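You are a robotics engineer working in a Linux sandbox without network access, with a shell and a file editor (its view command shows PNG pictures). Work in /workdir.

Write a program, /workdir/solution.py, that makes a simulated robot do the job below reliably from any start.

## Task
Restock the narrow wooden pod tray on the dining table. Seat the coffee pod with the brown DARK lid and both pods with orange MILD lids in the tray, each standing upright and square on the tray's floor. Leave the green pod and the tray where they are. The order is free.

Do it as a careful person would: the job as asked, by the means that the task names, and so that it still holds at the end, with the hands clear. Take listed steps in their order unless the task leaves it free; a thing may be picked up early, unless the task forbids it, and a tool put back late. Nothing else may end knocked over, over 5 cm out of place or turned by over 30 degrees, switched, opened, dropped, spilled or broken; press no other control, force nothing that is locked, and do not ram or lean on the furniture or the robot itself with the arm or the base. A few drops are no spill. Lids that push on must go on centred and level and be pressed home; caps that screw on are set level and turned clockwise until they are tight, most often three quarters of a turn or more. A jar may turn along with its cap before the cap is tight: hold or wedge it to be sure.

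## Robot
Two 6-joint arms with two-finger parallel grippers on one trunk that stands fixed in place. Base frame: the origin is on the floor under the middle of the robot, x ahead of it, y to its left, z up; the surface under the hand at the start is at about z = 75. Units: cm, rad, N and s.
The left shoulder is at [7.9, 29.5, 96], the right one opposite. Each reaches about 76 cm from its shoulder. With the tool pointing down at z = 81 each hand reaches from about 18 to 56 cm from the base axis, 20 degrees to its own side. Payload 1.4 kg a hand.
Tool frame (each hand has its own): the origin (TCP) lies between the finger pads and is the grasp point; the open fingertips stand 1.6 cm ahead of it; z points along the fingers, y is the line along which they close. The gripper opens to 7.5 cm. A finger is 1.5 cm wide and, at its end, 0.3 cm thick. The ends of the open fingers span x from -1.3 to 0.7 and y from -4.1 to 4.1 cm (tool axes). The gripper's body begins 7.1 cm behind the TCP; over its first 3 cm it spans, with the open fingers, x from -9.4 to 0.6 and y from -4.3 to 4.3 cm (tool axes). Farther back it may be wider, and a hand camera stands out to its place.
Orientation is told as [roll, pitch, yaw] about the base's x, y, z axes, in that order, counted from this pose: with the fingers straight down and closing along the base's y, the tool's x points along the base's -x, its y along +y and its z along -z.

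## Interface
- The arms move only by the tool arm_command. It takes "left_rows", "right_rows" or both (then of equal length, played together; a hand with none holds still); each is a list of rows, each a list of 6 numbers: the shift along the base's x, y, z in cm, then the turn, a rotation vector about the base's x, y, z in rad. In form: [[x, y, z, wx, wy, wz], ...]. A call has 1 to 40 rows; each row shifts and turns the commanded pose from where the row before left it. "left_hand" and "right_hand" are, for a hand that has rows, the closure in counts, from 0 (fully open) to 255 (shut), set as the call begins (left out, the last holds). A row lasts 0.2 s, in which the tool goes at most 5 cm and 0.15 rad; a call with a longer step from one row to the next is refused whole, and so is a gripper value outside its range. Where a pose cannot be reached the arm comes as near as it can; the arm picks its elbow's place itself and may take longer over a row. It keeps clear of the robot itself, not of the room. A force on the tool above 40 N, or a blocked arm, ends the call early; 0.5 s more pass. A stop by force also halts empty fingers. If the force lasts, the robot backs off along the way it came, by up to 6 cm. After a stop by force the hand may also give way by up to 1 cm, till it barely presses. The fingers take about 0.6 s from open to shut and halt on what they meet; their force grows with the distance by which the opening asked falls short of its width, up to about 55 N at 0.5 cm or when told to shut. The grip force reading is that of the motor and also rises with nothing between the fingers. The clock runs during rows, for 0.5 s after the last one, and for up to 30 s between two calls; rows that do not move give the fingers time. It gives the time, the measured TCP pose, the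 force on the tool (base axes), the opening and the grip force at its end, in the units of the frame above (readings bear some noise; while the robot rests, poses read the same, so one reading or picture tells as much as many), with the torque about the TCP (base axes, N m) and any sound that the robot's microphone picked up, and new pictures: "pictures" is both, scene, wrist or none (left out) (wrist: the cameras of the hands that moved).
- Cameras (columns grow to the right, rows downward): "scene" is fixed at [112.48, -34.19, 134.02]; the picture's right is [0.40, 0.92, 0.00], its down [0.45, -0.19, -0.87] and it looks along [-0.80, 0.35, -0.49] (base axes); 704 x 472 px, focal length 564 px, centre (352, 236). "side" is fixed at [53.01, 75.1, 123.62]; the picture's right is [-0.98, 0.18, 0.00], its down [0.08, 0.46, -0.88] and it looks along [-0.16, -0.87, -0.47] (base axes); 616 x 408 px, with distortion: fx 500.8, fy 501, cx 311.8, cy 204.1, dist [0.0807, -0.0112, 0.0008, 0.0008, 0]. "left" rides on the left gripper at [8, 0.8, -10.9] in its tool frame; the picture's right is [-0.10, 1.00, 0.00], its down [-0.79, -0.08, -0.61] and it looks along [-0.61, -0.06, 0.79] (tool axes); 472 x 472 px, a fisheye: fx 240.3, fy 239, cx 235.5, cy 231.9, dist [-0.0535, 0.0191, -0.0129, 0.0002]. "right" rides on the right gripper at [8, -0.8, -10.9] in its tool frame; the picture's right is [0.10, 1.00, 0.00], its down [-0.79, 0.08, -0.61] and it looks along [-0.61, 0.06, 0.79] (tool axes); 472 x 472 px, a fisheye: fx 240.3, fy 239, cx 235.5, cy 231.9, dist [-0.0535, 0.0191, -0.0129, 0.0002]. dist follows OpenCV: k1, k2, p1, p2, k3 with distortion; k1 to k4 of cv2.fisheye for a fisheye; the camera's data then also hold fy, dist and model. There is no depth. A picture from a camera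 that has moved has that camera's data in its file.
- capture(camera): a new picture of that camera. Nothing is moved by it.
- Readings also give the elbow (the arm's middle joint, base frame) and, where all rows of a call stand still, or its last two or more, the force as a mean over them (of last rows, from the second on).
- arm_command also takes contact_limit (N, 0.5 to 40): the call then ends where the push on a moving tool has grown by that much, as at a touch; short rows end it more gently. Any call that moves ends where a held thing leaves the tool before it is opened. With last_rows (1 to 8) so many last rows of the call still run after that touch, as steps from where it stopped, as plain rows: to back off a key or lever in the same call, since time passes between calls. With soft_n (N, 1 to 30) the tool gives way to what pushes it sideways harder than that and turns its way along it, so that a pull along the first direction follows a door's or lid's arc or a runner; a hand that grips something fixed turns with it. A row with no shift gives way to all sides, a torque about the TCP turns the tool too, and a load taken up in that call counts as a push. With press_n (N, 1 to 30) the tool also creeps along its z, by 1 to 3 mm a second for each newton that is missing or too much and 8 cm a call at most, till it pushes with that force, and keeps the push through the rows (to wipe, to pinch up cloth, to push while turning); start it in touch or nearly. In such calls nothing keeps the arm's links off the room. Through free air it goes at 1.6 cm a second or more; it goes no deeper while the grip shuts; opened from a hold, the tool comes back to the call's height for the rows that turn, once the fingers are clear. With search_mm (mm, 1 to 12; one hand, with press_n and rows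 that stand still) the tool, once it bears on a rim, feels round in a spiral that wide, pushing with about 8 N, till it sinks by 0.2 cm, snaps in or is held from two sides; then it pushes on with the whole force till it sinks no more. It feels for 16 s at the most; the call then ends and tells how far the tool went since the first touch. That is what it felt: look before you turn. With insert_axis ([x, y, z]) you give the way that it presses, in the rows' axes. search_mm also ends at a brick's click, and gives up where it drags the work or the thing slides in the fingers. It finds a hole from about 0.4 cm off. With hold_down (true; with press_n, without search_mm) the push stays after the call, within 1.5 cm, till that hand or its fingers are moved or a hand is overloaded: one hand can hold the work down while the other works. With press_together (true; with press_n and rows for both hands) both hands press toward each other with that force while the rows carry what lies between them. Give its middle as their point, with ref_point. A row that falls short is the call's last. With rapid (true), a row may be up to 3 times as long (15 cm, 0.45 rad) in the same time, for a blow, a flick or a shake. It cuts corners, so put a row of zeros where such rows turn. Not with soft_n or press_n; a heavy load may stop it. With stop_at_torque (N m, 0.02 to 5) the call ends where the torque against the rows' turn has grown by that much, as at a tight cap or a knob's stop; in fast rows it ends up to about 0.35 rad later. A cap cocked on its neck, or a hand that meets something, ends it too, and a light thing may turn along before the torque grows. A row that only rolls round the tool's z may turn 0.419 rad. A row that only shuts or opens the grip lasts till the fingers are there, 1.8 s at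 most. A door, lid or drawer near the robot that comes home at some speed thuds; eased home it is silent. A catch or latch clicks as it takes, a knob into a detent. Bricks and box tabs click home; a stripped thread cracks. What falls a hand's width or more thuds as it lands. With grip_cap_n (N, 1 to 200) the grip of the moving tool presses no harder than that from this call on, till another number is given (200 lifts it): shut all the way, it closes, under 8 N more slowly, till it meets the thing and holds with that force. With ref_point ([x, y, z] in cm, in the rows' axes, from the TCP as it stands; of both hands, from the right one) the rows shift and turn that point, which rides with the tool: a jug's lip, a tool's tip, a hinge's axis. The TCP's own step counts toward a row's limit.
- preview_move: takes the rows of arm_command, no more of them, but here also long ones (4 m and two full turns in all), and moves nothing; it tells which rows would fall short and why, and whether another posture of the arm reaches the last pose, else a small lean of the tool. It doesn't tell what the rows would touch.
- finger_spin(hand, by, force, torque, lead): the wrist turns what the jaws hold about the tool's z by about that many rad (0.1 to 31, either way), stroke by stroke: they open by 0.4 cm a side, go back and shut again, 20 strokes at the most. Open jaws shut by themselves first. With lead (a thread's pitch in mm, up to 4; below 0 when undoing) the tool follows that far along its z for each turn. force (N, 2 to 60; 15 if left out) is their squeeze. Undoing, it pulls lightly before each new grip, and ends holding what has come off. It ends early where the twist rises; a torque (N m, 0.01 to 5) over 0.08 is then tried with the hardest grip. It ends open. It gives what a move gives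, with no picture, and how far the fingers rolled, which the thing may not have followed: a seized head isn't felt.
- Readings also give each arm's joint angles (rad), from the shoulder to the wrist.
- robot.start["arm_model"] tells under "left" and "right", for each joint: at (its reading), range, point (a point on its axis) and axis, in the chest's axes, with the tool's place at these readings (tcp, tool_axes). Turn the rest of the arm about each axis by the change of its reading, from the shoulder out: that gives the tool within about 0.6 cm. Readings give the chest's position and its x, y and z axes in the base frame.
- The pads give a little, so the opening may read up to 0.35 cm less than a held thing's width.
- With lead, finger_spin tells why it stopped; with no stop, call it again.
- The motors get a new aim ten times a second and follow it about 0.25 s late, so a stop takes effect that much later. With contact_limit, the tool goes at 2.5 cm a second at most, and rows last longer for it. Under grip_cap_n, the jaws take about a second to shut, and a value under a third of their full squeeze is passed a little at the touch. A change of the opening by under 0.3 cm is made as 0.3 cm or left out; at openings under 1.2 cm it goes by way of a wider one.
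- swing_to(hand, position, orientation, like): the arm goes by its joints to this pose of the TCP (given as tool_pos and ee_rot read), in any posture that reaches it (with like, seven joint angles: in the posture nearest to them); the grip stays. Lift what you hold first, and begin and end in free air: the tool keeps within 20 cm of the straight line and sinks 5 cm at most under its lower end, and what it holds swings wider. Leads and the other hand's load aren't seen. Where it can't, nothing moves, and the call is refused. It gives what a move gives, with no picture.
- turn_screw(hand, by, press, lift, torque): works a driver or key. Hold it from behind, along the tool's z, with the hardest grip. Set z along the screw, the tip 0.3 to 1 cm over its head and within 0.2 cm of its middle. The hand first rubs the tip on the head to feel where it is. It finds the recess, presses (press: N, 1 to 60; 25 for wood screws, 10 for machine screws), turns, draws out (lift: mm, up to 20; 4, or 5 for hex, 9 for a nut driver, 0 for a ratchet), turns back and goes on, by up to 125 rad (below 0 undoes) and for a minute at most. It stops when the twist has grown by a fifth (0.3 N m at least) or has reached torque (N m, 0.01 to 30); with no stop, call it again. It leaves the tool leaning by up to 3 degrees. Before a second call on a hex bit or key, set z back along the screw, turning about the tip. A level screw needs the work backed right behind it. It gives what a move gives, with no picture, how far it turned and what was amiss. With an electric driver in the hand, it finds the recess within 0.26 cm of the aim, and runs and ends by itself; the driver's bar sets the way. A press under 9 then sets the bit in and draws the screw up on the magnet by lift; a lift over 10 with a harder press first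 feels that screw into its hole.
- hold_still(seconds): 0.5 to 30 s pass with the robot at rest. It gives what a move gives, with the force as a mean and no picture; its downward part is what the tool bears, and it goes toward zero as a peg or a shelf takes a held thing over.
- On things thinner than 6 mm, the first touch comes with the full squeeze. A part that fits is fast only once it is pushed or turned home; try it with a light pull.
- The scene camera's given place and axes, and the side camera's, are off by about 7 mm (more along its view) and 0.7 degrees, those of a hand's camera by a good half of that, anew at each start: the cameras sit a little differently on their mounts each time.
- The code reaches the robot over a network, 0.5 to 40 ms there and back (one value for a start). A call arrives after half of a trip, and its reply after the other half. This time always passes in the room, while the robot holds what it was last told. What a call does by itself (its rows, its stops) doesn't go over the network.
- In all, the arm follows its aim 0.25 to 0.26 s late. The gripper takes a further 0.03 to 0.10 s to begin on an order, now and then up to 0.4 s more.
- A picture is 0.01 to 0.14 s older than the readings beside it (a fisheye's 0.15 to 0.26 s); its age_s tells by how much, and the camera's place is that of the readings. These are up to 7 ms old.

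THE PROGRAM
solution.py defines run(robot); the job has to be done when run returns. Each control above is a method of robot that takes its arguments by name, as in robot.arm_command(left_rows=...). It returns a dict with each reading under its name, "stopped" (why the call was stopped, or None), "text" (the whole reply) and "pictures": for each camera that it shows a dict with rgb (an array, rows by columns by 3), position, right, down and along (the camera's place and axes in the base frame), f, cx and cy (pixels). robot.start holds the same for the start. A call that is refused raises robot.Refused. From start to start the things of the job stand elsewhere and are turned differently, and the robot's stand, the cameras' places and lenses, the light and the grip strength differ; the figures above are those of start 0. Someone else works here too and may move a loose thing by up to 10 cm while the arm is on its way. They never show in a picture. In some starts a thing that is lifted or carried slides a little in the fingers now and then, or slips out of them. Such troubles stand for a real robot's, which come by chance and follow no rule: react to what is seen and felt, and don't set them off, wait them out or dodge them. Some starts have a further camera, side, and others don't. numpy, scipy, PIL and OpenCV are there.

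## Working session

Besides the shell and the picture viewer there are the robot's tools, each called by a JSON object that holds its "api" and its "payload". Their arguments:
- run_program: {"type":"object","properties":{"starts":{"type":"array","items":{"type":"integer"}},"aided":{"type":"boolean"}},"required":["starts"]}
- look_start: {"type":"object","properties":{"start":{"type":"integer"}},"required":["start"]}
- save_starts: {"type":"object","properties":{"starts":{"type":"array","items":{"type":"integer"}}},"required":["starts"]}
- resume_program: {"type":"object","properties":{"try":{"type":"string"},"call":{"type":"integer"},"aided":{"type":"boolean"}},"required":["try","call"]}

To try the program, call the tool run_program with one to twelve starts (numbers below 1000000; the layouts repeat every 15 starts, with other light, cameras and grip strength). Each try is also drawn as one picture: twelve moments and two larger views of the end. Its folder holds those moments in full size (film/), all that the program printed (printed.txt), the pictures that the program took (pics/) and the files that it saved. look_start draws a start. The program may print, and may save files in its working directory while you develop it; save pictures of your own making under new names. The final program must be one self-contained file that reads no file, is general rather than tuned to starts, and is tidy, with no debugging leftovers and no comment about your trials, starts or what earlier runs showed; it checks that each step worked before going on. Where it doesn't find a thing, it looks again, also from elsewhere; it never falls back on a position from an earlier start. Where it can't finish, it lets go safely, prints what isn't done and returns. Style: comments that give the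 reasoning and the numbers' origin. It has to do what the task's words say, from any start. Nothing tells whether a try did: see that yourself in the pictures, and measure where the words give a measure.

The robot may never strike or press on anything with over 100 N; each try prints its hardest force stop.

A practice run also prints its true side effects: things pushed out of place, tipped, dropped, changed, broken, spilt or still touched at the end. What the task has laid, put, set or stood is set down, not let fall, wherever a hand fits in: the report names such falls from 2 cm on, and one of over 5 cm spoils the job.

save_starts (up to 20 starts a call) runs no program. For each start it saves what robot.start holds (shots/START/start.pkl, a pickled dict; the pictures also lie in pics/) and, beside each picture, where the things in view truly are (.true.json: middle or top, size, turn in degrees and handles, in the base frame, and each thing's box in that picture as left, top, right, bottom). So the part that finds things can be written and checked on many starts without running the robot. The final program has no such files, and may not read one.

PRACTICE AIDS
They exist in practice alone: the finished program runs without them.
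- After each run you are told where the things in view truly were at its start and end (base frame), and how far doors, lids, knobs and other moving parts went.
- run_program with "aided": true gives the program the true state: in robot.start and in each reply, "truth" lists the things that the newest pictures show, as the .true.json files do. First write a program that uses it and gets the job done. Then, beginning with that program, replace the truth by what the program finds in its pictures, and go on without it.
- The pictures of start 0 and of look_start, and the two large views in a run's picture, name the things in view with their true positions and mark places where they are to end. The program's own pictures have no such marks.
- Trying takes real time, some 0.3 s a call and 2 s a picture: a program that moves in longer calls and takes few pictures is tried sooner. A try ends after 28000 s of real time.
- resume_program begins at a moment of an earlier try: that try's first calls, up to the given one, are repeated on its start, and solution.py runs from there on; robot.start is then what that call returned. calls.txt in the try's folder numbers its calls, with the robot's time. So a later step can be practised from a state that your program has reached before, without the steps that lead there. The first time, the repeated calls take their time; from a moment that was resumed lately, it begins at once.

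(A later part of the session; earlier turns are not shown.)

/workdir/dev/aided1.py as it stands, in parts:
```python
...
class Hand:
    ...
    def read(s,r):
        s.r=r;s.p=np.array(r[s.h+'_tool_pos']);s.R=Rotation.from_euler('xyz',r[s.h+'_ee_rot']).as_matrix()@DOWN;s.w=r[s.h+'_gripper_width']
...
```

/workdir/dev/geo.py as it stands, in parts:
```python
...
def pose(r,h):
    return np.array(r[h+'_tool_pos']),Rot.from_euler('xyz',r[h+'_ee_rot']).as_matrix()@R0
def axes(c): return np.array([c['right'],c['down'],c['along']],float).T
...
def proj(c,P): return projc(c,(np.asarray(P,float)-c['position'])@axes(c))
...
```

```bash
cd /workdir; cat > dev/data.py <<'E'
import pickle, glob, os, numpy as np, cv2
def load(run):
    L=pickle.load(open(run+'/log.pkl','rb'));out=[]
    for i,(tag,h,r) in enumerate(L):
        for c,p in r.get('pictures',{}).items():
            p['rgb']=np.ascontiguousarray(cv2.imread(f'{run}/pics/{i:03d}_{c}.png')[:,:,::-1])
        out.append((i,tag,h,r))
    return out
def sheet(ims,cols,path):
    h=max(i.shape[0] for i in ims);w=max(i.shape[1] for i in ims)
    rows=-(-len(ims)//cols);S=np.zeros((rows*h,cols*w,3),np.uint8)
    for k,i in enumerate(ims): S[k//cols*h:k//cols*h+i.shape[0],k%cols*w:k%cols*w+i.shape[1]]=i
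    cv2.imwrite(path,S[:,:,::-1])
E
cat > dev/col.py <<'E'
import sys;sys.path.insert(0,'dev')
from data import *;from geo import *
ims=[]
for s in range(1,13):
    L=load(f'runs/003_start{s}')
    p,R=pose(L[1][3],'left');c=L[1][3]['pictures']['left'];p2,R2=pose(L[2][3],'right');c2=L[2][3]['pictures']['right']
    if s<4: print(R.T@(c['position']-p),R2.T@(c2['position']-p2),(R.T@axes(c))[:,2])
    k=0
    for i,tag,h,r in L:
        if tag in('near','up') and k<6 or (i==L[-1][0]):
            cn=h if tag!='park' else 'scene'
            c=r['pictures'][cn]
            ps=[t for t in r['truth'] if 'coffee' in t['name']]
            if not ps: continue
            t=min(ps,key=lambda t:np.linalg.norm(np.array(t['centre'])-r[h+'_tool_pos'])) if tag!='park' else [t for t in r['truth'] if 'tray' in t['name']][-1]
            u=proj(c,np.array(t['centre'])+[0,0,1.5])
            n=110 if tag!='park' else 170
            ims.append(cv2.resize(cv2.getRectSubPix(c['rgb'],(n,n),(float(u[0]),float(u[1]))),(110,110),interpolation=cv2.INTER_AREA));k+=1
sheet(ims,14,'dev/m0.png')
E
python3 dev/col.py
```

```text
[ WARN:0@0.327] global loadsave.cpp:275 findDecoder imread_('runs/003_start1/pics/010_right.png'): can't open/read file: check file path/integrity
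Traceback (most recent call last):
  File "/workdir/dev/col.py", line 5, in <module>
    L=load(f'runs/003_start{s}')
  File "/workdir/dev/data.py", line 6, in load
    p['rgb']=np.ascontiguousarray(cv2.imread(f'{run}/pics/{i:03d}_{c}.png')[:,:,::-1])
                                  ~~~~~~~~~~~~~~~~~~~~~~~~~~~~~~~~~~~~~~~~~^^^^^^^^^^
TypeError: 'NoneType' object is not subscriptable
```

View /workdir/dev/m0.png

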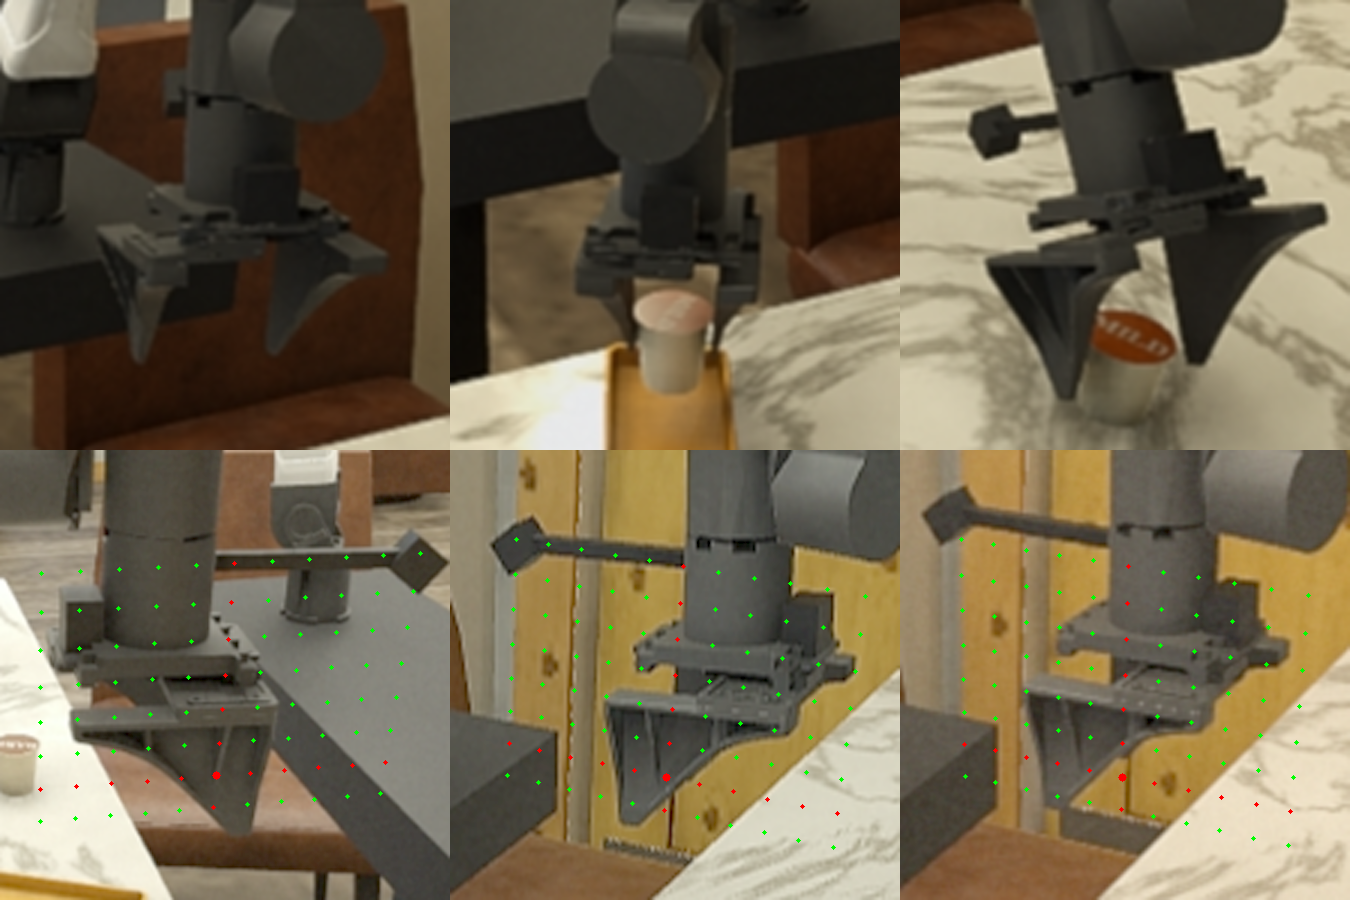

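```bash
cd /workdir; python3 - <<'E'
s=open('dev/data.py').read()
s=s.replace("out=[]\n    for i,(tag,h,r) in enumerate(L):\n","out=[];n=-1\n    for i,(tag,h,r) in enumerate(L):\n        if r.get('pictures'): n+=1\n").replace("{i:03d}_{c}","{n:03d}_{c}")
open('dev/data.py','w').write(s)
E
rm dev/m0.png; python3 dev/col.py; ls runs/003_start1/pics | tail -3
```

```text
053_left.png
053_scene.json
053_scene.png[ WARN:0@0.228] global loadsave.cpp:275 findDecoder imread_('runs/003_start1/pics/001_scene.png'): can't open/read file: check file path/integrity
Traceback (most recent call last):
  File "/workdir/dev/col.py", line 5, in <module>
    L=load(f'runs/003_start{s}')
  File "/workdir/dev/data.py", line 7, in load
    p['rgb']=np.ascontiguousarray(cv2.imread(f'{run}/pics/{n:03d}_{c}.png')[:,:,::-1])
                                  ~~~~~~~~~~~~~~~~~~~~~~~~~~~~~~~~~~~~~~~~~^^^^^^^^^^
TypeError: 'NoneType' object is not subscriptable
```

View /workdir/dev/m0.png

```text
The path /workdir/dev/m0.png does not exist. Please provide a valid path.
```

```bash
cd /workdir; ls runs/003_start1/pics | grep png | tr '\n' ' ' | cut -c1-500; echo; python3 -c "
import pickle
L=pickle.load(open('runs/003_start1/log.pkl','rb'))
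print([(i,t,list(r['pictures'])) for i,(t,h,r) in enumerate(L)][:14]); print(list(L[2][2]['pictures']['left'].keys()))"
```

```text
000_left.png 000_right.png 000_scene.png 000_side.png 002_left.png 002_scene.png 004_right.png 004_scene.png 005_right.png 005_scene.png 006_right.png 008_right.png 009_right.png 011_right.png 012_right.png 012_scene.png 013_right.png 014_right.png 015_right.png 016_right.png 018_right.png 018_scene.png 021_right.png 021_scene.png 022_left.png 022_scene.png 023_left.png 025_left.png 026_left.png 028_left.png 029_left.png 029_scene.png 030_left.png 031_left.png 032_left.png 033_left.png 035_left.

[(0, 'start', ['scene', 'right', 'left', 'side']), (1, 'raise', []), (2, 'park', ['scene', 'left']), (3, 'raise', []), (4, 'park', ['scene', 'right']), (5, 'high', ['scene', 'right']), (6, 'near', ['right']), (7, 'in', []), (8, 'at', ['right']), (9, 'grip', ['right']), (10, 'lift', ['right']), (11, 'over', ['scene', 'right']), (12, 'low', ['right']), (13, 'lower', ['right'])]
['position', 'right', 'down', 'along', 'f', 'cx', 'cy', 'fy', 'dist', 'model', 'age_s']
```

```bash
cd /workdir; python3 - <<'E'
s=open('dev/data.py').read()
s=s.replace("out=[];n=-1\n","out=[];nums=iter(sorted({int(os.path.basename(f).split('_')[0]) for f in glob.glob(run+'/pics/*.png')}))\n").replace("n+=1","n=next(nums)")
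open('dev/data.py','w').write(s)
E
python3 dev/col.py; ls -la dev/m0.png
```

```text
Traceback (most recent call last):
  File "/workdir/dev/col.py", line 6, in <module>
    p,R=pose(L[1][3],'left');c=L[1][3]['pictures']['left'];p2,R2=pose(L[2][3],'right');c2=L[2][3]['pictures']['right']
                               ~~~~~~~~~~~~~~~~~~~^^^^^^^^
KeyError: 'left'
ls: cannot access 'dev/m0.png': No such file or directory
```

```bash
cd /workdir; sed -i 's/L\[2\]\[3\]/L[4][3]/g; s/L\[1\]\[3\]/L[2][3]/g' dev/col.py; python3 dev/col.py; ls -la dev/m0.png
```

```text
[  8.077   0.624 -10.788] [  7.997  -0.765 -10.985] [-0.609 -0.058  0.791]
[  8.02    0.698 -10.848] [  7.995  -0.747 -10.965] [-0.608 -0.059  0.792]
[  8.147   0.826 -10.869] [  7.958  -0.805 -10.946] [-0.609 -0.059  0.791]Traceback (most recent call last):
  File "/workdir/dev/col.py", line 12, in <module>
    c=r['pictures'][cn]
      ~~~~~~~~~~~~~^^^^
KeyError: 'right'
ls: cannot access 'dev/m0.png': No such file or directory
```

View /workdir/dev/m0.png

```text
The path /workdir/dev/m0.png does not exist. Please provide a valid path.
```

```bash
cd /workdir; sed -i "s/if tag in('near','up') and k<6/if tag in('near','up') and r['pictures'] and k<6/" dev/col.py; python3 dev/col.py >/dev/null; ls -la dev/m0.png
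```

```text
Traceback (most recent call last):
  File "/workdir/dev/col.py", line 16, in <module>
    u=proj(c,np.array(t['centre'])+[0,0,1.5])
                      ~^^^^^^^^^^
KeyError: 'centre'
ls: cannot access 'dev/m0.png': No such file or directory
```

View /workdir/dev/m0.png

```text
The path /workdir/dev/m0.png does not exist. Please provide a valid path.
```

```bash
cd /workdir; sed -i "s/if 'tray' in t\['name'\]\]\[-1\]/if 'tray' in t['name'] and 'centre' in t][-1]/" dev/col.py; python3 dev/col.py >/dev/null; ls -la dev/m0.png
```

```text
Traceback (most recent call last):
  File "/workdir/dev/col.py", line 15, in <module>
    t=min(ps,key=lambda t:np.linalg.norm(np.array(t['centre'])-r[h+'_tool_pos'])) if tag!='park' else [t for t in r['truth'] if 'tray' in t['name'] and 'centre' in t][-1]
                                                                                                      ~~~~~~~~~~~~~~~~~~~~~~~~~~~~~~~~~~~~~~~~~~~~~~~~~~~~~~~~~~~~~~~~^^^^
IndexError: list index out of range
ls: cannot access 'dev/m0.png': No such file or directory
```

View /workdir/dev/m0.png

```text
The path /workdir/dev/m0.png does not exist. Please provide a valid path.
```

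```bash
cd /workdir; python3 - <<'E'
s=open('dev/col.py').read()
s=s.replace("if 'tray' in t['name'] and 'centre' in t][-1]","if 'tray' in t['name']][-1]").replace("u=proj(c,np.array(t['centre'])","u=proj(c,np.array(t.get('centre',t.get('top')))")
open('dev/col.py','w').write(s)
E
python3 dev/col.py >/dev/null; ls -la dev/m0.png
```

```text
-rw-r--r-- 1 agent agent 1670404 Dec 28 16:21 dev/m0.png
```

View /workdir/dev/m0.png

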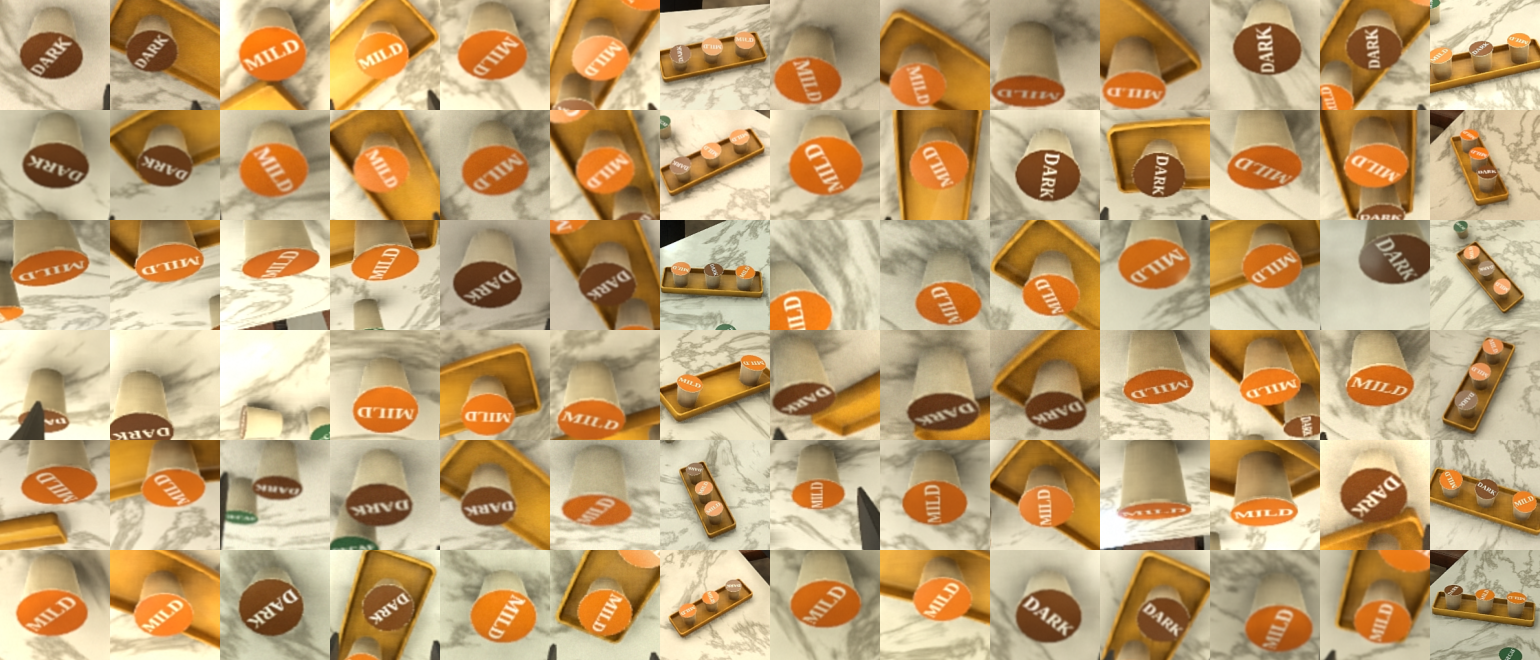

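```bash
cd /workdir; cat > dev/col2.py <<'E'
import sys;sys.path.insert(0,'dev')
from data import *;from geo import *
def white(c):
    X,Y=np.meshgrid(np.arange(34,72,1.),np.arange(-40,40,1.))
    P=np.stack([X,Y,X*0+75],-1).reshape(-1,3);u=proj(c,P)
    ok=(u>2).all(1)&(u[:,0]<c['rgb'].shape[1]-2)&(u[:,1]<c['rgb'].shape[0]-2)&((P-c['position'])@c['along']>0)
    v=c['rgb'][u[ok,1].astype(int),u[ok,0].astype(int)].astype(float)
    top=np.percentile(v.min(1),85);v=v[v.min(1)>.6*top];lev=np.median(v.mean(1))
    w=v[v.max(1)<250]
    w=w if len(w)>20 else v
    t=np.median(w/w.mean(1,keepdims=True),0)
    return t*lev
H=np.zeros((3,200,300))
W=[]
for s in range(1,13):
    for i,tag,h,r in load(f'runs/003_start{s}'):
        for cn,c in r['pictures'].items():
            if tag not in('start','park','high','near','up'):continue
            w=white(c);W.append(w/w.mean());im=cv2.GaussianBlur(c['rgb'].astype(np.float32),(0,0),.8)/w
            m=np.zeros(im.shape[:2],np.uint8)
            for t in r['truth']:
                if 'centre' in t:
                    P=np.array(t['centre'])+[0,0,1.5];d=np.linalg.norm(P-c['position'])
                    if (P-c['position'])@c['along']>0: cv2.circle(m,tuple(proj(c,P).astype(int).tolist()),int(c['f']/d*(8 if 'tray' in t['name'] else 4)),1,-1)
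            v=im[m>0];v=v[v[:,0]>.15]
            sat=(v[:,0]-v[:,2])/(v[:,0]+.1);hue=(v[:,0]-v[:,1])/np.maximum(v[:,0]-v[:,2],1e-3)
            k=0 if cn in('scene','side') else 1 if tag in('near',) else 2
            H[k]+=np.histogram2d(sat,hue,(200,300),((0,1),(-.2,1.3)))[0]
print(np.percentile(W,[0,5,50,95,100],axis=0))
ims=[]
for h in H:
    a=cv2.applyColorMap((255*np.clip(np.log1p(h)/7,0,1)).astype(np.uint8),cv2.COLORMAP_INFERNO)[:,:,::-1]
    a=cv2.resize(a,None,fx=1.6,fy=1.6,interpolation=cv2.INTER_NEAREST)
    for x in np.arange(0,1.3,.2): X=int((x+.2)*320);cv2.line(a,(X,0),(X,320),(0,120,0),1);cv2.putText(a,f'{x:.1f}',(X,315),0,.4,(255,255,255))
    for y in np.arange(0,1,.2): cv2.line(a,(0,int(y*320)),(480,int(y*320)),(0,120,0),1)
    ims.append(a)
sheet(ims,3,'dev/m0.png')
E
python3 dev/col2.py
```

```text
[[1.031 1.021 0.832]
 [1.053 1.023 0.839]
 [1.082 1.034 0.886]
 [1.127 1.046 0.91 ]
 [1.137 1.049 0.923]]
```

View /workdir/dev/m0.png

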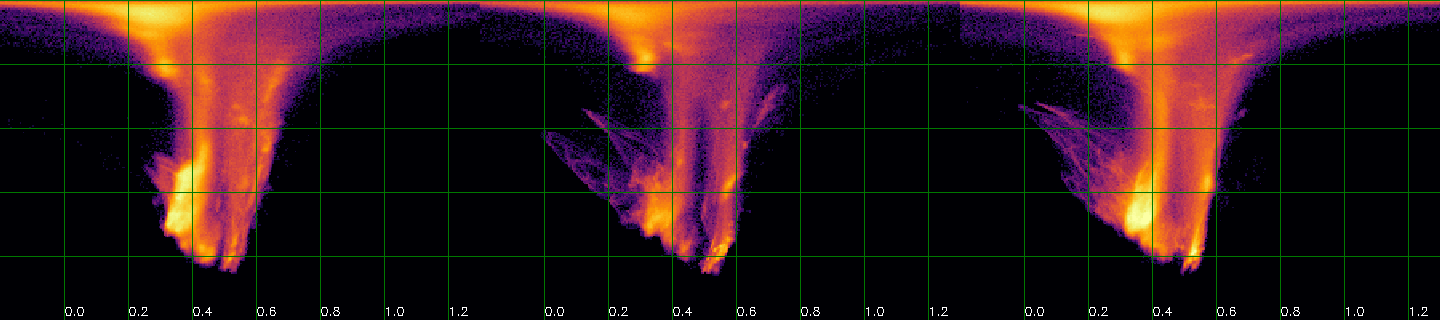

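```bash
cd /workdir; cat > dev/fing.py <<'E'
import sys;sys.path.insert(0,'dev')
from data import *;from geo import *
out=[]
for h in('left','right'):
    ims=[];ms=[]
    for s in range(20):
        r=pickle.load(open(f'shots/{s}/start.pkl','rb'));c=r['pictures'][h];p,R=pose(r,h)
        ims.append(c['rgb'].min(2)<125);ms.append(R.T@(c['position']-p))
    print(h,np.mean(ms,0),np.std(ms,0))
    m=np.mean(ims,0).astype(np.float32)
    cam=dict(c,position=np.mean(ms,0),right=R.T@c['right'],down=R.T@c['down'],along=R.T@c['along'])
    a=cv2.resize((255-255*m[170:370,70:410]).astype(np.uint8),None,fx=2,fy=2);a=cv2.cvtColor(a,cv2.COLOR_GRAY2RGB)
    for sg in(-1,1):
        for seg in([(.7,4.1,1.6),(.7,6.0,-6.6)],[(-.8,3.75,1.6),(-3.8,3.75,-3),(-6,3.75,-5),(-8.5,3.75,-5.7)],[(.7,3.75,1.6),(-.8,3.75,1.6)]):
            P=np.array(seg)*[1,sg,1];P=np.vstack([np.linspace(P[i],P[i+1],10) for i in range(len(P)-1)])
            for u in (proj(cam,P)-[70,170])*2+.5: cv2.circle(a,tuple(np.round(u).astype(int).tolist()),1,(255,0,0),-1)
    out.append(a)
sheet(out,2,'dev/m0.png')
E
python3 dev/fing.py
```

```text
left [  7.984   0.766 -10.815] [0.097 0.085 0.03 ]
right [  8.025  -0.783 -10.97 ] [0.037 0.027 0.035]
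```

View /workdir/dev/m0.png

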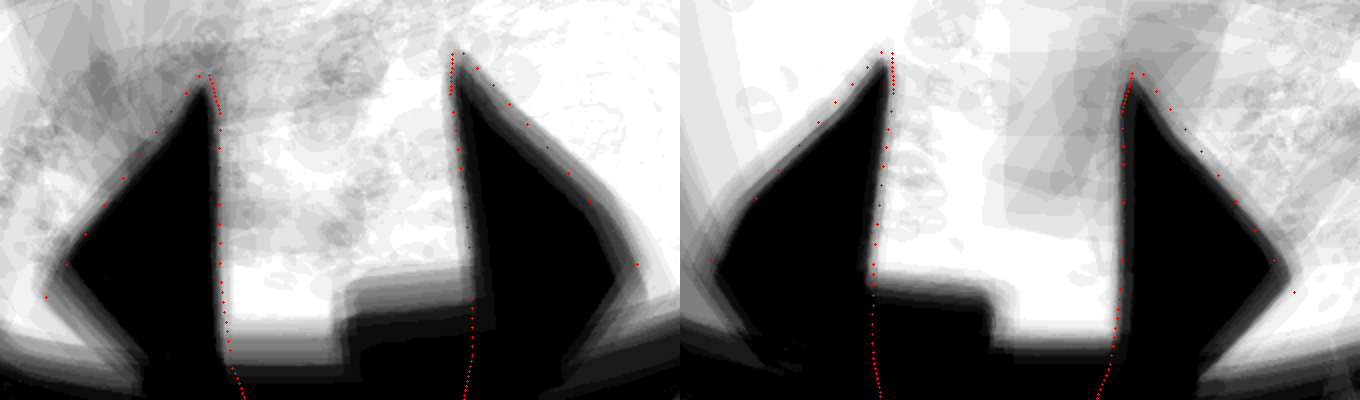

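```bash
mkdir -p /workdir/dev/parts; cd /workdir; cat > dev/parts/10_head.py <<'E'
"""Seat the DARK pod and both MILD pods upright in the narrow wooden tray.

All cameras together give a map of the tray and the pods. A small planner picks
the hand, the lean of the tool and the place in the tray. Each grip and each
set-down is then steered by the hand's own camera, because the arm's readings
can be a centimetre and several degrees off. Lengths are in cm, angles in rad.
"""
import itertools

import cv2
import numpy as np
from scipy.spatial.transform import Rotation

# ---------------------------------------------------------------- the things

TABLE_Z = 75.0                        # given; each view refines it for itself
POD_HEIGHT, POD_RADIUS = 4.6, 2.3     # a pod is a tapered cup with a foil lid
LID_RADIUS = 2.25                     # the coloured part, within a pale rim
NECK_RADIUS, FOOT_RADIUS = 2.2, 1.7   # the cup under its rim and at its foot
TRAY_SIZE = np.array([24.0, 7.5, 2.0])
TRAY_WALL, TRAY_FLOOR = 0.7, 0.5      # so it is 22.6 x 6.1 inside
TRAY_CORNER = 1.0
# Nothing beyond this patch of table is within either arm's reach.
WORK_X, WORK_Y = (16.0, 82.0), (-56.0, 56.0)

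UP = np.array([0.0, 0.0, 1.0])
TOOL_DOWN = np.diag([-1.0, 1.0, -1.0])   # the tool's axes at zero roll, pitch, yaw
SIDE = {"left": 1, "right": -1}


def turn(vector):
    return Rotation.from_rotvec(vector).as_matrix()


def unit(vectors):
    return vectors / (np.linalg.norm(vectors, axis=-1, keepdims=True) + 1e-12)


def ramp(values, low, high):
    """A soft threshold: 0 up to low, 1 from high on."""
    return np.clip((values - low) / (high - low), 0, 1)


def circle(radius, z, angles):
    return np.stack([radius * np.cos(angles), radius * np.sin(angles), np.full(np.shape(angles), z)], -1)


def apart(a, b):
    """The distance between two points, seen from above."""
    return float(np.hypot(a[0] - b[0], a[1] - b[1]))

E
cat > dev/parts/20_view.py <<'E'

# ------------------------------------------------------------------ pictures

class View:
    """One picture: its camera, its colour maps, and a correction of its pose.

    The correction (fix) is a tilt about the base's x and y around a pivot, and
    a lift. It makes the table lie level at TABLE_Z. For a hand's camera the
    pivot is the TCP, so what is measured near the fingers holds for the arm's
    readings, however far off these are.
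    """

    def __init__(self, picture, hand=None):
        self.lens = picture
        if hand is None:
            self.origin = np.array(picture["position"], float)
            self.axes = np.array([picture[k] for k in ("right", "down", "along")], float).T
            self.pivot = self.origin
            self.doubt = np.array([0.012, 0.012, 0.7])      # given: 0.7 degrees, 7 mm
        else:
            self.origin = hand.position + hand.axes @ hand.camera_origin
            self.axes = hand.axes @ hand.camera_axes
            self.pivot = hand.position
            self.doubt = np.array([0.05, 0.05, 0.5])        # given: 2 to 6 degrees, some mm
        self.fix = np.zeros(3)
        self.height, self.width = picture["rgb"].shape[:2]
        self.map_colours(picture["rgb"])
        if hand is not None:
            for finger in hand.finger_corners():
                self.hide(finger)

    def camera(self, fix=None):
        fix = self.fix if fix is None else fix
        tilt = turn([fix[0], fix[1], 0.0])
        return self.pivot + tilt @ (self.origin - self.pivot) + fix[2] * UP, tilt @ self.axes

    def eye(self):
        return self.camera()[0]

    def project(self, points, fix=None):
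        origin, axes = self.camera(fix)
        x, y, z = np.moveaxis((points - origin) @ axes, -1, 0)
        lens, k = self.lens, self.lens.get("dist")
        if lens.get("model") == "fisheye":
            off = np.hypot(x, y) + 1e-9
            angle = np.arctan2(off, z)
            seen = np.minimum(angle, 1.35)      # the polynomial folds back far outside the picture
            gain = (seen * np.polyval([k[3], k[2], k[1], k[0], 1], seen ** 2) + angle - seen) / off
            x, y = x * gain, y * gain
        else:
            x, y = x / np.maximum(z, 1e-3), y / np.maximum(z, 1e-3)
            if k is not None:
                r2 = np.minimum(x * x + y * y, 1.5)
                gain = np.polyval([k[4], k[1], k[0], 1], r2)
                x, y = (x * gain + 2 * k[2] * x * y + k[3] * (r2 + 2 * x * x),
                        y * gain + 2 * k[3] * x * y + k[2] * (r2 + 2 * y * y))
        return np.stack([lens["cx"] + lens["f"] * x, lens["cy"] + lens.get("fy", lens["f"]) * y], -1)

    def scale(self, point):
        """Pixels per cm at this point."""
        return self.lens["f"] / np.linalg.norm(point - self.eye(), axis=-1)

    @staticmethod
    def sample(image, pixels, outside=0.0):
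        """The image's values at these pixels, which come in an array of any shape."""
        flat = np.clip(pixels.reshape(-1, 2), -9, 9999).astype(np.float32)
        rows = np.pad(flat, ((0, -len(flat) % 256), (0, 0))).reshape(-1, 256, 2)
        values = cv2.remap(image, rows, None, cv2.INTER_LINEAR, borderValue=(outside,) * 3)
        return values.reshape(-1, *image.shape[2:])[:len(flat)].reshape(pixels.shape[:-1] + image.shape[2:])

    def table_white(self, rgb):
        """The marble's colour in this picture, to take out exposure and cast."""
        x, y = np.meshgrid(np.arange(32.0, 80.0), np.arange(-45.0, 45.0))
        colours = self.sample(rgb, self.project(np.stack([x, y, x * 0 + TABLE_Z], -1))).reshape(-1, 3)
        colours = colours[colours.min(1) > 10]
        if len(colours) < 100:
            colours = rgb.reshape(-1, 3) + 1
        colours = colours[colours.min(1) > 0.6 * np.percentile(colours.min(1), 85)]
        unclipped = colours[colours.max(1) < 250]
        tints = unclipped if len(unclipped) > 20 else colours
        return np.median(tints / tints.mean(1, keepdims=True), 0) * np.median(colours.mean(1))

    def map_colours(self, rgb):
        """How much each pixel looks like a warm lid, the green lid, wood or table.

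        (R - G) / (R - B) hardly changes under shadow or white glare. It is 0.33
        to 0.46 on the wood, 0.3 on a cup and 0.5 to 0.7 on orange and brown
        lids; both drop by a tenth or more where the red channel clips.
        """
        raw = cv2.GaussianBlur(rgb.astype(np.float32), (0, 0), 0.7)
        self.colour = (raw / self.table_white(raw)).astype(np.float32)
        r, g, b = np.moveaxis(self.colour, -1, 0)
        strength = (r - b) / (r + 0.1)
        hue = (r - g) / np.maximum(r - b, 1e-3) + 0.07 * ramp(raw[..., 0], 246, 254)
        reddish = ramp(hue, 0.45, 0.50)
        # Clipped marble turns greenish when balanced, so green must show in the raw colours too.
        green = np.minimum((g - r) / (g + 0.1), (raw[..., 1] - raw[..., 0]) / (raw[..., 1] + 20) + 0.03)
        light = self.colour.mean(-1)
        self.maps = {
            "warm": reddish * ramp(strength, 0.06, 0.14),
            "green": ramp(green, 0.04, 0.10) * ramp(g - b, -0.04, 0.0),
            "wood": (1 - reddish) * ramp(strength, 0.22, 0.40),
            "table": ramp(light, 0.38, 0.48) * (1 - ramp(strength, 0.15, 0.25)),
            "finger": (1 - ramp(light, 0.40, 0.60)) * (1 - ramp(strength, 0.20, 0.35)),
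        }
        # The robot is black and grey; what lies behind it is unknown.
        self.hidden = ((light < 0.33) & (np.abs(strength) < 0.16) & (green < 0.08)).astype(np.float32)

    def hide(self, points, mask=None):
        """Mark what lies behind the convex body with these corners as unknown."""
        mask = self.hidden if mask is None else mask
        hull = cv2.convexHull(np.clip(self.project(points), -2000, 2000).round().astype(np.int32))
        cv2.fillConvexPoly(mask, hull, 1.0)
        cv2.polylines(mask, [hull], True, 1.0, 2)

    def find_edges(self, pixels, normals, reach, colour, hidden):
        """Along each outward normal, find where this colour ends, within reach pixels.

        The colour map tells which edge is meant; the steepest change of the
        plain colours next to it tells where it is, to a fraction of a pixel.
        Gives the offsets, which of them are edges, and which could be seen.
        """
        half = int(np.ceil(2 * reach))
        steps = np.arange(-half - 6, half + 7) * 0.5
        line = pixels[:, None] + normals[:, None] * steps[:, None]

        def band(values, first, last):
            return np.mean([values[:, 6 + k:7 + 2 * half + k] for k in range(first, last + 1)], 0)

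        likeness, rgb = self.sample(self.maps[colour], line), self.sample(self.colour, line)
        blocked = band(self.sample(hidden, line, 1.0), -2, 6) > 0.25
        drop = np.where(blocked, 0, band(likeness, -6, -2) - band(likeness, 2, 6))
        offsets = steps[6:-6]
        best = np.argmax(drop - 0.25 * np.abs(offsets) / reach, 1)
        slope = np.linalg.norm(band(rgb, 1, 2) - band(rgb, -2, -1), axis=-1)
        weight = slope ** 4 * (np.abs(offsets - offsets[best, None]) <= 2) + 1e-12
        found = drop[np.arange(len(best)), best] > 0.4
        return (weight * offsets).sum(1) / weight.sum(1), found, found | ~blocked[:, half]

E
cat > dev/parts/30_things.py <<'E'

# --------------------------------------------------- things and their outlines

FREE = 10.0     # a doubt so wide that it holds nothing back


class Thing:
    """A body of known shape at origin and axes, to be fitted to a picture.

    doubt says how far it may be from there (x, y, z and turns about them; 0
    is fixed). outline(eye) gives, in its own frame, points on its outline as
    seen from the eye, the outline's direction there, and points inside it.
    """

    def __init__(self, origin, axes, doubt):
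        self.origin, self.axes, self.doubt = np.array(origin, float), axes, np.array(doubt, float)
        self.support = 0.0      # the share of its outline in sight that lies on an edge
        self.in_sight = 0.0     # the share of its outline in sight

    def world(self, points):
        return self.origin + points @ self.axes.T

    def local(self, points):
        return (points - self.origin) @ self.axes


class Pod(Thing):
    """Its origin is the middle of its lid, and its z points out of the lid."""

    def __init__(self, origin, colour, axes=np.eye(3), doubt=(FREE, FREE, 0.1, 0, 0, 0)):
        super().__init__(origin, axes, doubt)
        self.colour = colour

    def outline(self, eye):
        angles = np.linspace(0, 2 * np.pi, 40, endpoint=False)
        return circle(LID_RADIUS, 0, angles), circle(1, 0, angles + np.pi / 2), np.zeros((40, 3))

    def corners(self):
        angles = np.linspace(0, 2 * np.pi, 16, endpoint=False)
        return self.world(np.vstack([circle(POD_RADIUS, 0, angles), circle(FOOT_RADIUS, -POD_HEIGHT, angles)]))

    def foot(self):
        return self.origin - POD_HEIGHT * self.axes[:, 2]


class Tray(Thing):
    """Its origin is under its middle, on the table, and its x runs along it."""

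    colour = "wood"

    def __init__(self, x, y, yaw, doubt=(FREE, FREE, 0, 0, 0, 1)):
        super().__init__([x, y, TABLE_Z], turn(yaw * UP), doubt)

    def outline(self, eye):
        a, b = TRAY_SIZE[:2] / 2 - TRAY_CORNER
        long, short = np.linspace(-a, a, 30), np.linspace(-b, b, 10)
        core = np.array([(x, s * b, 0) for s in (1, -1) for x in long]
                        + [(s * a, y, 0) for s in (1, -1) for y in short])
        out = np.repeat([[0, 1, 0], [0, -1, 0], [1, 0, 0], [-1, 0, 0]], [30, 30, 10, 10], axis=0)
        points = core + TRAY_CORNER * out
        # A wall that faces the eye ends at its foot, any other at its top.
        points[:, 2] = np.where(((eye - points) * out).sum(1) > 0, 0.1, TRAY_SIZE[2] - 0.1)
        return points, np.cross(UP, out), points - out

    def holds(self, point, margin=0.0):
        """Is this point over the tray's floor, margin or more from its walls?"""
        return bool((np.abs(self.local(point)[:2]) < TRAY_SIZE[:2] / 2 - TRAY_WALL - margin).all())


def fit(view, things, reaches, hidden=None):
    """Move the things, and correct the view, till their outlines lie on edges.

    There is one round for each reach (cm): look for edges that far from the
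    outlines, then solve for the poses that meet them, weighed against the doubts.
    """
    hidden = view.hidden if hidden is None else hidden
    starts = [(thing.origin, thing.axes) for thing in things]
    doubt = np.concatenate([view.doubt] + [thing.doubt for thing in things])
    state = np.concatenate([view.fix, np.zeros(6 * len(things))])
    free = np.flatnonzero(doubt)

    def pose(i, state):
        change = state[3 + 6 * i:9 + 6 * i]
        return starts[i][0] + change[:3], turn(change[3:]) @ starts[i][1]

    for reach in reaches:
        matches = []
        for i, thing in enumerate(things):
            points, along, inside = thing.outline(thing.local(view.eye()))
            pixels = view.project(thing.world(points))
            normals = unit(view.project(thing.world(points + 0.02 * along)) - pixels)[:, ::-1] * [1, -1]
            normals *= np.sign((normals * (pixels - view.project(thing.world(inside)))).sum(1))[:, None]
            scale = view.scale(thing.origin)
            mask = hidden
            if isinstance(thing, Tray):     # pods cover parts of the tray's outline
                mask = hidden.copy()
                for pod in things:
                    if isinstance(pod, Pod):
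                        view.hide(pod.corners(), mask)
            span = max(2.0, reach * scale)
            offsets, found, seen = view.find_edges(pixels, normals, span, thing.colour, mask)
            thing.in_sight = seen.mean()
            thing.support = (found & (np.abs(offsets) < max(1.2, 0.1 * scale))).sum() / max(seen.sum(), 1)
            goals = pixels + normals * offsets[:, None]
            matches.append((points[found], normals[found], goals[found], np.full(found.sum(), span / 4)))

        def misfit(state):
            parts = []
            for i, (points, normals, goals, _) in enumerate(matches):
                origin, axes = pose(i, state)
                parts.append(((view.project(origin + points @ axes.T, state[:3]) - goals) * normals).sum(1))
            return np.concatenate(parts)

        spread = np.concatenate([match[3] for match in matches])
        error = misfit(state)
        slope = np.stack([(misfit(state + 1e-4 * np.eye(len(state))[k]) - error) / 1e-4 for k in free], 1)
        step = np.zeros(len(free))
        for widen in (3, 1.5, 1, 1):
            # Stray edges (letters, shadows) get little weight. Neighbouring points
            # share their errors, so each counts as good to three times the spread.
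            weight = 1 / (1 + ((error + slope @ step) / (widen * spread)) ** 2) / (3 * spread) ** 2
            normal = slope.T @ (slope * weight[:, None]) + np.diag(doubt[free] ** -2)
            step = -np.linalg.solve(normal, slope.T @ (weight * error) + state[free] / doubt[free] ** 2)
        state[free] += step
        view.fix = state[:3].copy()
        for i, thing in enumerate(things):
            thing.origin, thing.axes = pose(i, state)


def table_grid(step, z):
    x, y = np.meshgrid(np.arange(*WORK_X, step), np.arange(*WORK_Y, step), indexing="ij")
    return np.stack([x, y, np.full(x.shape, z)], -1)


def find_tray(view):
    """Search the table for a wooden oblong with marble round it, and fit the tray."""
    cell = 0.5
    grid = table_grid(cell, TABLE_Z + TRAY_SIZE[2] / 2)
    pixels = view.project(grid)
    shown = 1 - view.sample(view.hidden, pixels, 1.0)
    wood, table = (view.sample(view.maps[k], pixels) * shown for k in ("wood", "table"))
    x, y = np.meshgrid(*[np.arange(-32, 33) * cell] * 2, indexing="ij")
    best = (0.0, None)
    for yaw in np.radians(np.arange(0, 180, 5)):
        beyond = np.maximum(np.abs(x * np.cos(yaw) + y * np.sin(yaw)) - TRAY_SIZE[0] / 2,
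                            np.abs(y * np.cos(yaw) - x * np.sin(yaw)) - TRAY_SIZE[1] / 2)
        inner, outer = (beyond < 0).astype(np.float32), ((beyond > 0.7) & (beyond < 2.7)).astype(np.float32)
        inner, outer = inner / inner.sum(), outer / outer.sum()
        score = (cv2.filter2D(wood - 0.5 * table, -1, inner, borderType=cv2.BORDER_CONSTANT)
                 + cv2.filter2D(0.3 * table - wood, -1, outer, borderType=cv2.BORDER_CONSTANT))
        if score.max() > best[0]:
            best = (score.max(), (*grid.reshape(-1, 3)[score.argmax(), :2], yaw))
    if best[0] < 0.3:
        return None
    tray = Tray(*best[1])
    before = view.fix
    fit(view, [tray], (2.0, 1.5, 1.0, 0.6, 0.4, 0.25, 0.25))
    if tray.support > 0.55 and tray.in_sight > 0.3:
        return tray
    view.fix = before
    return None


def find_lids(view, colour, axes, z, doubt):
    """Search the table for lids of this colour, turned by axes, with their middle at z."""
    spots = table_grid(0.5, z).reshape(-1, 3)
    rays = spots - view.eye()
    pixels = view.project(spots)
    # A lid seen at under 8 degrees is too thin to tell.
    keep = ((view.sample(cv2.blur(view.maps[colour], (7, 7)), pixels) > 0.2)
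            & (-unit(rays) @ axes[:, 2] > 0.14))
    if not keep.any():
        return []
    spots, pixels = spots[keep], pixels[keep]
    angles = np.linspace(0, 2 * np.pi, 20, endpoint=False)
    rim = view.project(spots[:, None] + circle(LID_RADIUS, 0, angles) @ axes.T) - pixels[:, None]
    scores = 0
    for size in (0.85, 1.0, 1.18):      # an error in the camera's tilt changes the range
        inner, outer = (pixels[:, None] + rim * size * share for share in (0.78, 1.3))
        drop = view.sample(view.maps[colour], inner) - view.sample(view.maps[colour], outer)
        scores = np.maximum(scores, drop.mean(1))
    pods, before = [], view.fix
    for _ in range(8):
        k = int(np.argmax(scores))
        if scores[k] < 0.3:
            break
        scores[np.linalg.norm(spots - spots[k], axis=1) < 2.5] = 0
        pod = Pod(spots[k], colour, axes, doubt)
        fit(view, [pod], (0.8, 0.5, 0.3, 0.2, 0.2))
        plausible = (np.abs(view.fix) < 3.5 * view.doubt + 1e-9).all()
        middle = view.project(pod.origin)
        view.fix = before
        if plausible and pod.support > 0.6 and pod.in_sight > 0.55:
            pod.origin = spots[k]
            pod.middle = middle
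            if all(np.linalg.norm(middle - other.middle) > 0.6 * view.scale(spots[k]) for other in pods):
                pods.append(pod)
    return pods

E
cat > dev/parts/40_hand.py <<'E'

# ------------------------------------------------------------------ the hands

# One finger's outline as the hand's camera sees it, in the tool's frame with y
# counted from the finger's inner face: up the inner edge, over the tip, and
# down the outer edge. The tip is given; the slopes are measured in pictures.
FINGER_EDGE = np.array([[-3.1, 0, -2.0], [-0.8, 0, 1.6], [0.55, 0, 1.6], [0.55, 0.28, 1.6], [0.55, 0.95, -1.5]])
FINGER_BASE = np.array([[0.6, 2.2, -5.5], [0.6, 0, -7.0], [-7.0, 0, -5.5], [-7.0, 2.2, -5.5]])


class Fingers(Thing):
    """Both fingers, in a frame that has the tool's axes and the camera as its origin."""

    colour = "finger"

    def __init__(self, hand):
        # Given: the camera sits about 4 mm and 0.4 degrees off on its mount.
        super().__init__(hand.position + hand.axes @ hand.camera_origin, hand.axes, [0.4] * 3 + [0.007] * 3)
        self.edges = [(FINGER_EDGE + [0, hand.width / 2, 0]) * [1, s, 1] - hand.camera_origin for s in (1, -1)]

    def outline(self, eye):
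        points, along, inside = [], [], []
        for edge in self.edges:
            for a, b, count in zip(edge, edge[1:], (12, 5, 3, 14)):
                points += list(a + (b - a) * ((np.arange(count) + 0.5) / count)[:, None])
                along += [unit(b - a)] * count
                inside += [(edge[0] + edge[2] + edge[-1]) / 3] * count
        return np.array(points), np.array(along), np.array(inside)


class Hand:
    """One arm's readings and moves."""

    def __init__(self, robot, name):
        self.robot, self.name = robot, name
        self.read(robot.start)
        picture = robot.start["pictures"][name]
        self.camera_origin = (np.array(picture["position"]) - self.position) @ self.axes
        self.camera_axes = self.axes.T @ np.array([picture[k] for k in ("right", "down", "along")]).T
        self.calibrated = False

    def read(self, reply):
        self.reply = reply
        self.position = np.array(reply[self.name + "_tool_pos"], float)
        self.axes = Rotation.from_euler("xyz", reply[self.name + "_ee_rot"]).as_matrix() @ TOOL_DOWN
        self.width = reply[self.name + "_gripper_width"]

    def finger_corners(self):
        corners = np.vstack([FINGER_EDGE, FINGER_BASE]) + [0, self.width / 2, 0]
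        return [self.position + (corners * [1, s, 1]) @ self.axes.T for s in (1, -1)]

    def calibrate(self, picture):
        """Find where the camera truly sits on the hand, from how it sees the fingers."""
        view = View(picture, self)
        view.doubt = np.zeros(3)
        fingers = Fingers(self)
        fit(view, [fingers], (1.2, 0.8, 0.5, 0.3, 0.15, 0.15), np.zeros_like(view.hidden))
        self.fingers = fingers
        if fingers.support > 0.7:
            self.camera_origin = self.camera_origin + fingers.local(view.origin)
            self.camera_axes = fingers.axes.T @ view.axes
            self.calibrated = True

E
cat > dev/mk.sh <<'E'
cat /workdir/dev/parts/*.py > /workdir/dev/sol.py
E
sh dev/mk.sh; cat > dev/tcal.py <<'E'
import sys;sys.path.insert(0,'dev')
from data import *;import sol;from sol import *
np.set_printoptions(precision=2,suppress=True,linewidth=200)
class Rb: pass
res={'left':[],'right':[]};off={'left':[],'right':[]};ims=[]
def one(r,h,tag):
    rb=Rb();rb.start=r;H=Hand(rb,h);H.camera_origin=np.array([8,.8*SIDE[h],-10.9]);o=H.camera_origin.copy();A=H.camera_axes
    H.calibrate(r['pictures'][h])
    v=View(r['pictures'][h],H);F=Fingers(H);P,T,I=F.outline(None)
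    px=v.project(F.world(P));n=unit(v.project(F.world(P+.02*T))-px)[:,::-1]*[1,-1];n*=np.sign((n*(px-v.project(F.world(I)))).sum(1))[:,None]
    d,f,_=v.find_edges(px,n,3,'finger',v.hidden*0)
    if H.calibrated: res[h].append(np.where(f,d,np.nan));off[h].append(np.r_[H.camera_origin-o,np.degrees(Rotation.from_matrix(H.camera_axes@A.T).as_rotvec())])
    return H.fingers.support,H.camera_origin-o
for s in range(20):
    r=pickle.load(open(f'shots/{s}/start.pkl','rb'))
    o=[one(r,h,s) for h in SIDE]
    if 1<=s<=6:
        L=load(f'runs/003_start{s}');o+=[one(L[2][3],'left',s),one(L[4][3],'right',s)]
    if s<=6: print(s,*[f'{a:.2f} {b}' for a,b in o])
    elif min(a for a,b in o)<.8: print(s,[a for a,b in o])
for h in SIDE:
    print(h,len(off[h]),np.mean(off[h],0),np.std(off[h],0));m=np.nanmedian(res[h],0);print(m[:34].round(1));print(m[34:].round(1))
E
python3 dev/tcal.py
```

```text
/workdir/dev/sol.py:112: RuntimeWarning: divide by zero encountered in scalar divide
  return self.lens["f"] / np.linalg.norm(point - self.eye(), axis=-1)
Traceback (most recent call last):
  File "/workdir/dev/tcal.py", line 16, in <module>
    o=[one(r,h,s) for h in SIDE]
       ~~~^^^^^^^
  File "/workdir/dev/tcal.py", line 8, in one
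    H.calibrate(r['pictures'][h])
    ~~~~~~~~~~~^^^^^^^^^^^^^^^^^^
  File "/workdir/dev/sol.py", line 446, in calibrate
    fit(view, [fingers], (1.2, 0.8, 0.5, 0.3, 0.15, 0.15), np.zeros_like(view.hidden))
    ~~~^^^^^^^^^^^^^^^^^^^^^^^^^^^^^^^^^^^^^^^^^^^^^^^^^^^^^^^^^^^^^^^^^^^^^^^^^^^^^^^
  File "/workdir/dev/sol.py", line 291, in fit
    offsets, found, seen = view.find_edges(pixels, normals, span, thing.colour, mask)
                           ~~~~~~~~~~~~~~~^^^^^^^^^^^^^^^^^^^^^^^^^^^^^^^^^^^^^^^^^^^
  File "/workdir/dev/sol.py", line 174, in find_edges
    half = int(np.ceil(2 * reach))
OverflowError: cannot convert float infinity to integer
```

```bash
cd /workdir; sed -i 's/scale = view.scale(thing.origin)/scale = view.scale(thing.world(points)).mean()/' dev/parts/30_things.py; sh dev/mk.sh; wc -l dev/parts/*; python3 dev/tcal.py
```

```text
   51 dev/parts/10_head.py
  139 dev/parts/20_view.py
  199 dev/parts/30_things.py
   63 dev/parts/40_hand.py
  452 total
0 1.00 [ 0.2   0.22 -0.08] 1.00 [0.03 0.2  0.19]
1 0.99 [-0.39 -0.11  0.05] 1.00 [ 0.39  0.3  -0.46] 1.00 [-0.39 -0.09  0.01] 0.97 [ 0.4   0.29 -0.46]
2 1.00 [0.33 0.33 0.34] 1.00 [-0.4   0.03  0.18] 1.00 [0.33 0.31 0.33] 1.00 [-0.4   0.04  0.15]
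3 0.99 [ 0.13 -0.02  0.69] 0.96 [ 0.11 -0.09 -0.15] 1.00 [ 0.13 -0.03  0.68] 0.96 [ 0.11 -0.11 -0.13]
4 0.96 [-0.46 -0.3   1.23] 1.00 [ 0.33  0.14 -0.01] 0.97 [-0.47 -0.31  1.25] 1.00 [ 0.31  0.14 -0.02]
5 1.00 [-0.04  0.08  0.45] 1.00 [-0.27  0.39  0.05] 1.00 [-0.02  0.08  0.45] 0.99 [-0.26  0.38  0.06]
6 1.00 [-0.58 -0.14  0.67] 1.00 [0.03 0.15 0.01] 1.00 [-0.58 -0.13  0.68] 1.00 [ 0.03  0.13 -0.  ]
left 26 [-0.04  0.    0.22 -0.02 -0.03  0.03] [0.35 0.19 0.49 0.07 0.07 0.06]
[-0.3 -0.4 -0.2 -0.2 -0.1 -0.1  0.   0.  -0.2 -0.3 -0.6 -0.7 -0.4 -0.1 -0.  -0.  -0.2  0.5  0.8  0.6  0.3  0.2  0.1  0.1 -0.1 -0.2 -0.3 -0.4 -0.5 -0.7 -0.7 -0.7 -0.4  0.1]
[ 0.3  0.2  0.1  0.1  0.   0.  -0.  -0.1 -0.4 -0.7 -0.9 -1.1 -0.8 -0.4 -0.1 -0.2 -0.2  0.2  0.5  0.5  0.4  0.3  0.3  0.1  0.  -0.  -0.1 -0.3 -0.3 -0.5 -0.6 -0.5 -0.3  0.3]
right 26 [ 0.05  0.09 -0.04 -0.03 -0.05 -0.02] [0.31 0.18 0.25 0.05 0.05 0.06]
[ 0.3  0.2  0.2  0.1  0.2  0.2  0.   0.  -0.3 -0.5 -0.8 -1.  -0.7  0.1  0.1  0.1  0.   0.4  0.7  0.6  0.4  0.4  0.3  0.2  0.1  0.  -0.1 -0.2 -0.2 -0.3 -0.5 -0.4 -0.1  0.4]
[-0.3 -0.2 -0.2 -0.1 -0.  -0.1 -0.   0.  -0.1 -0.4 -0.6 -0.7 -0.4 -0.1  0.   0.1 -0.2  0.4  0.7  0.6  0.2  0.1  0.  -0.1 -0.2 -0.3 -0.5 -0.6 -0.7 -0.8 -1.  -0.9 -0.6 -0. ]
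```

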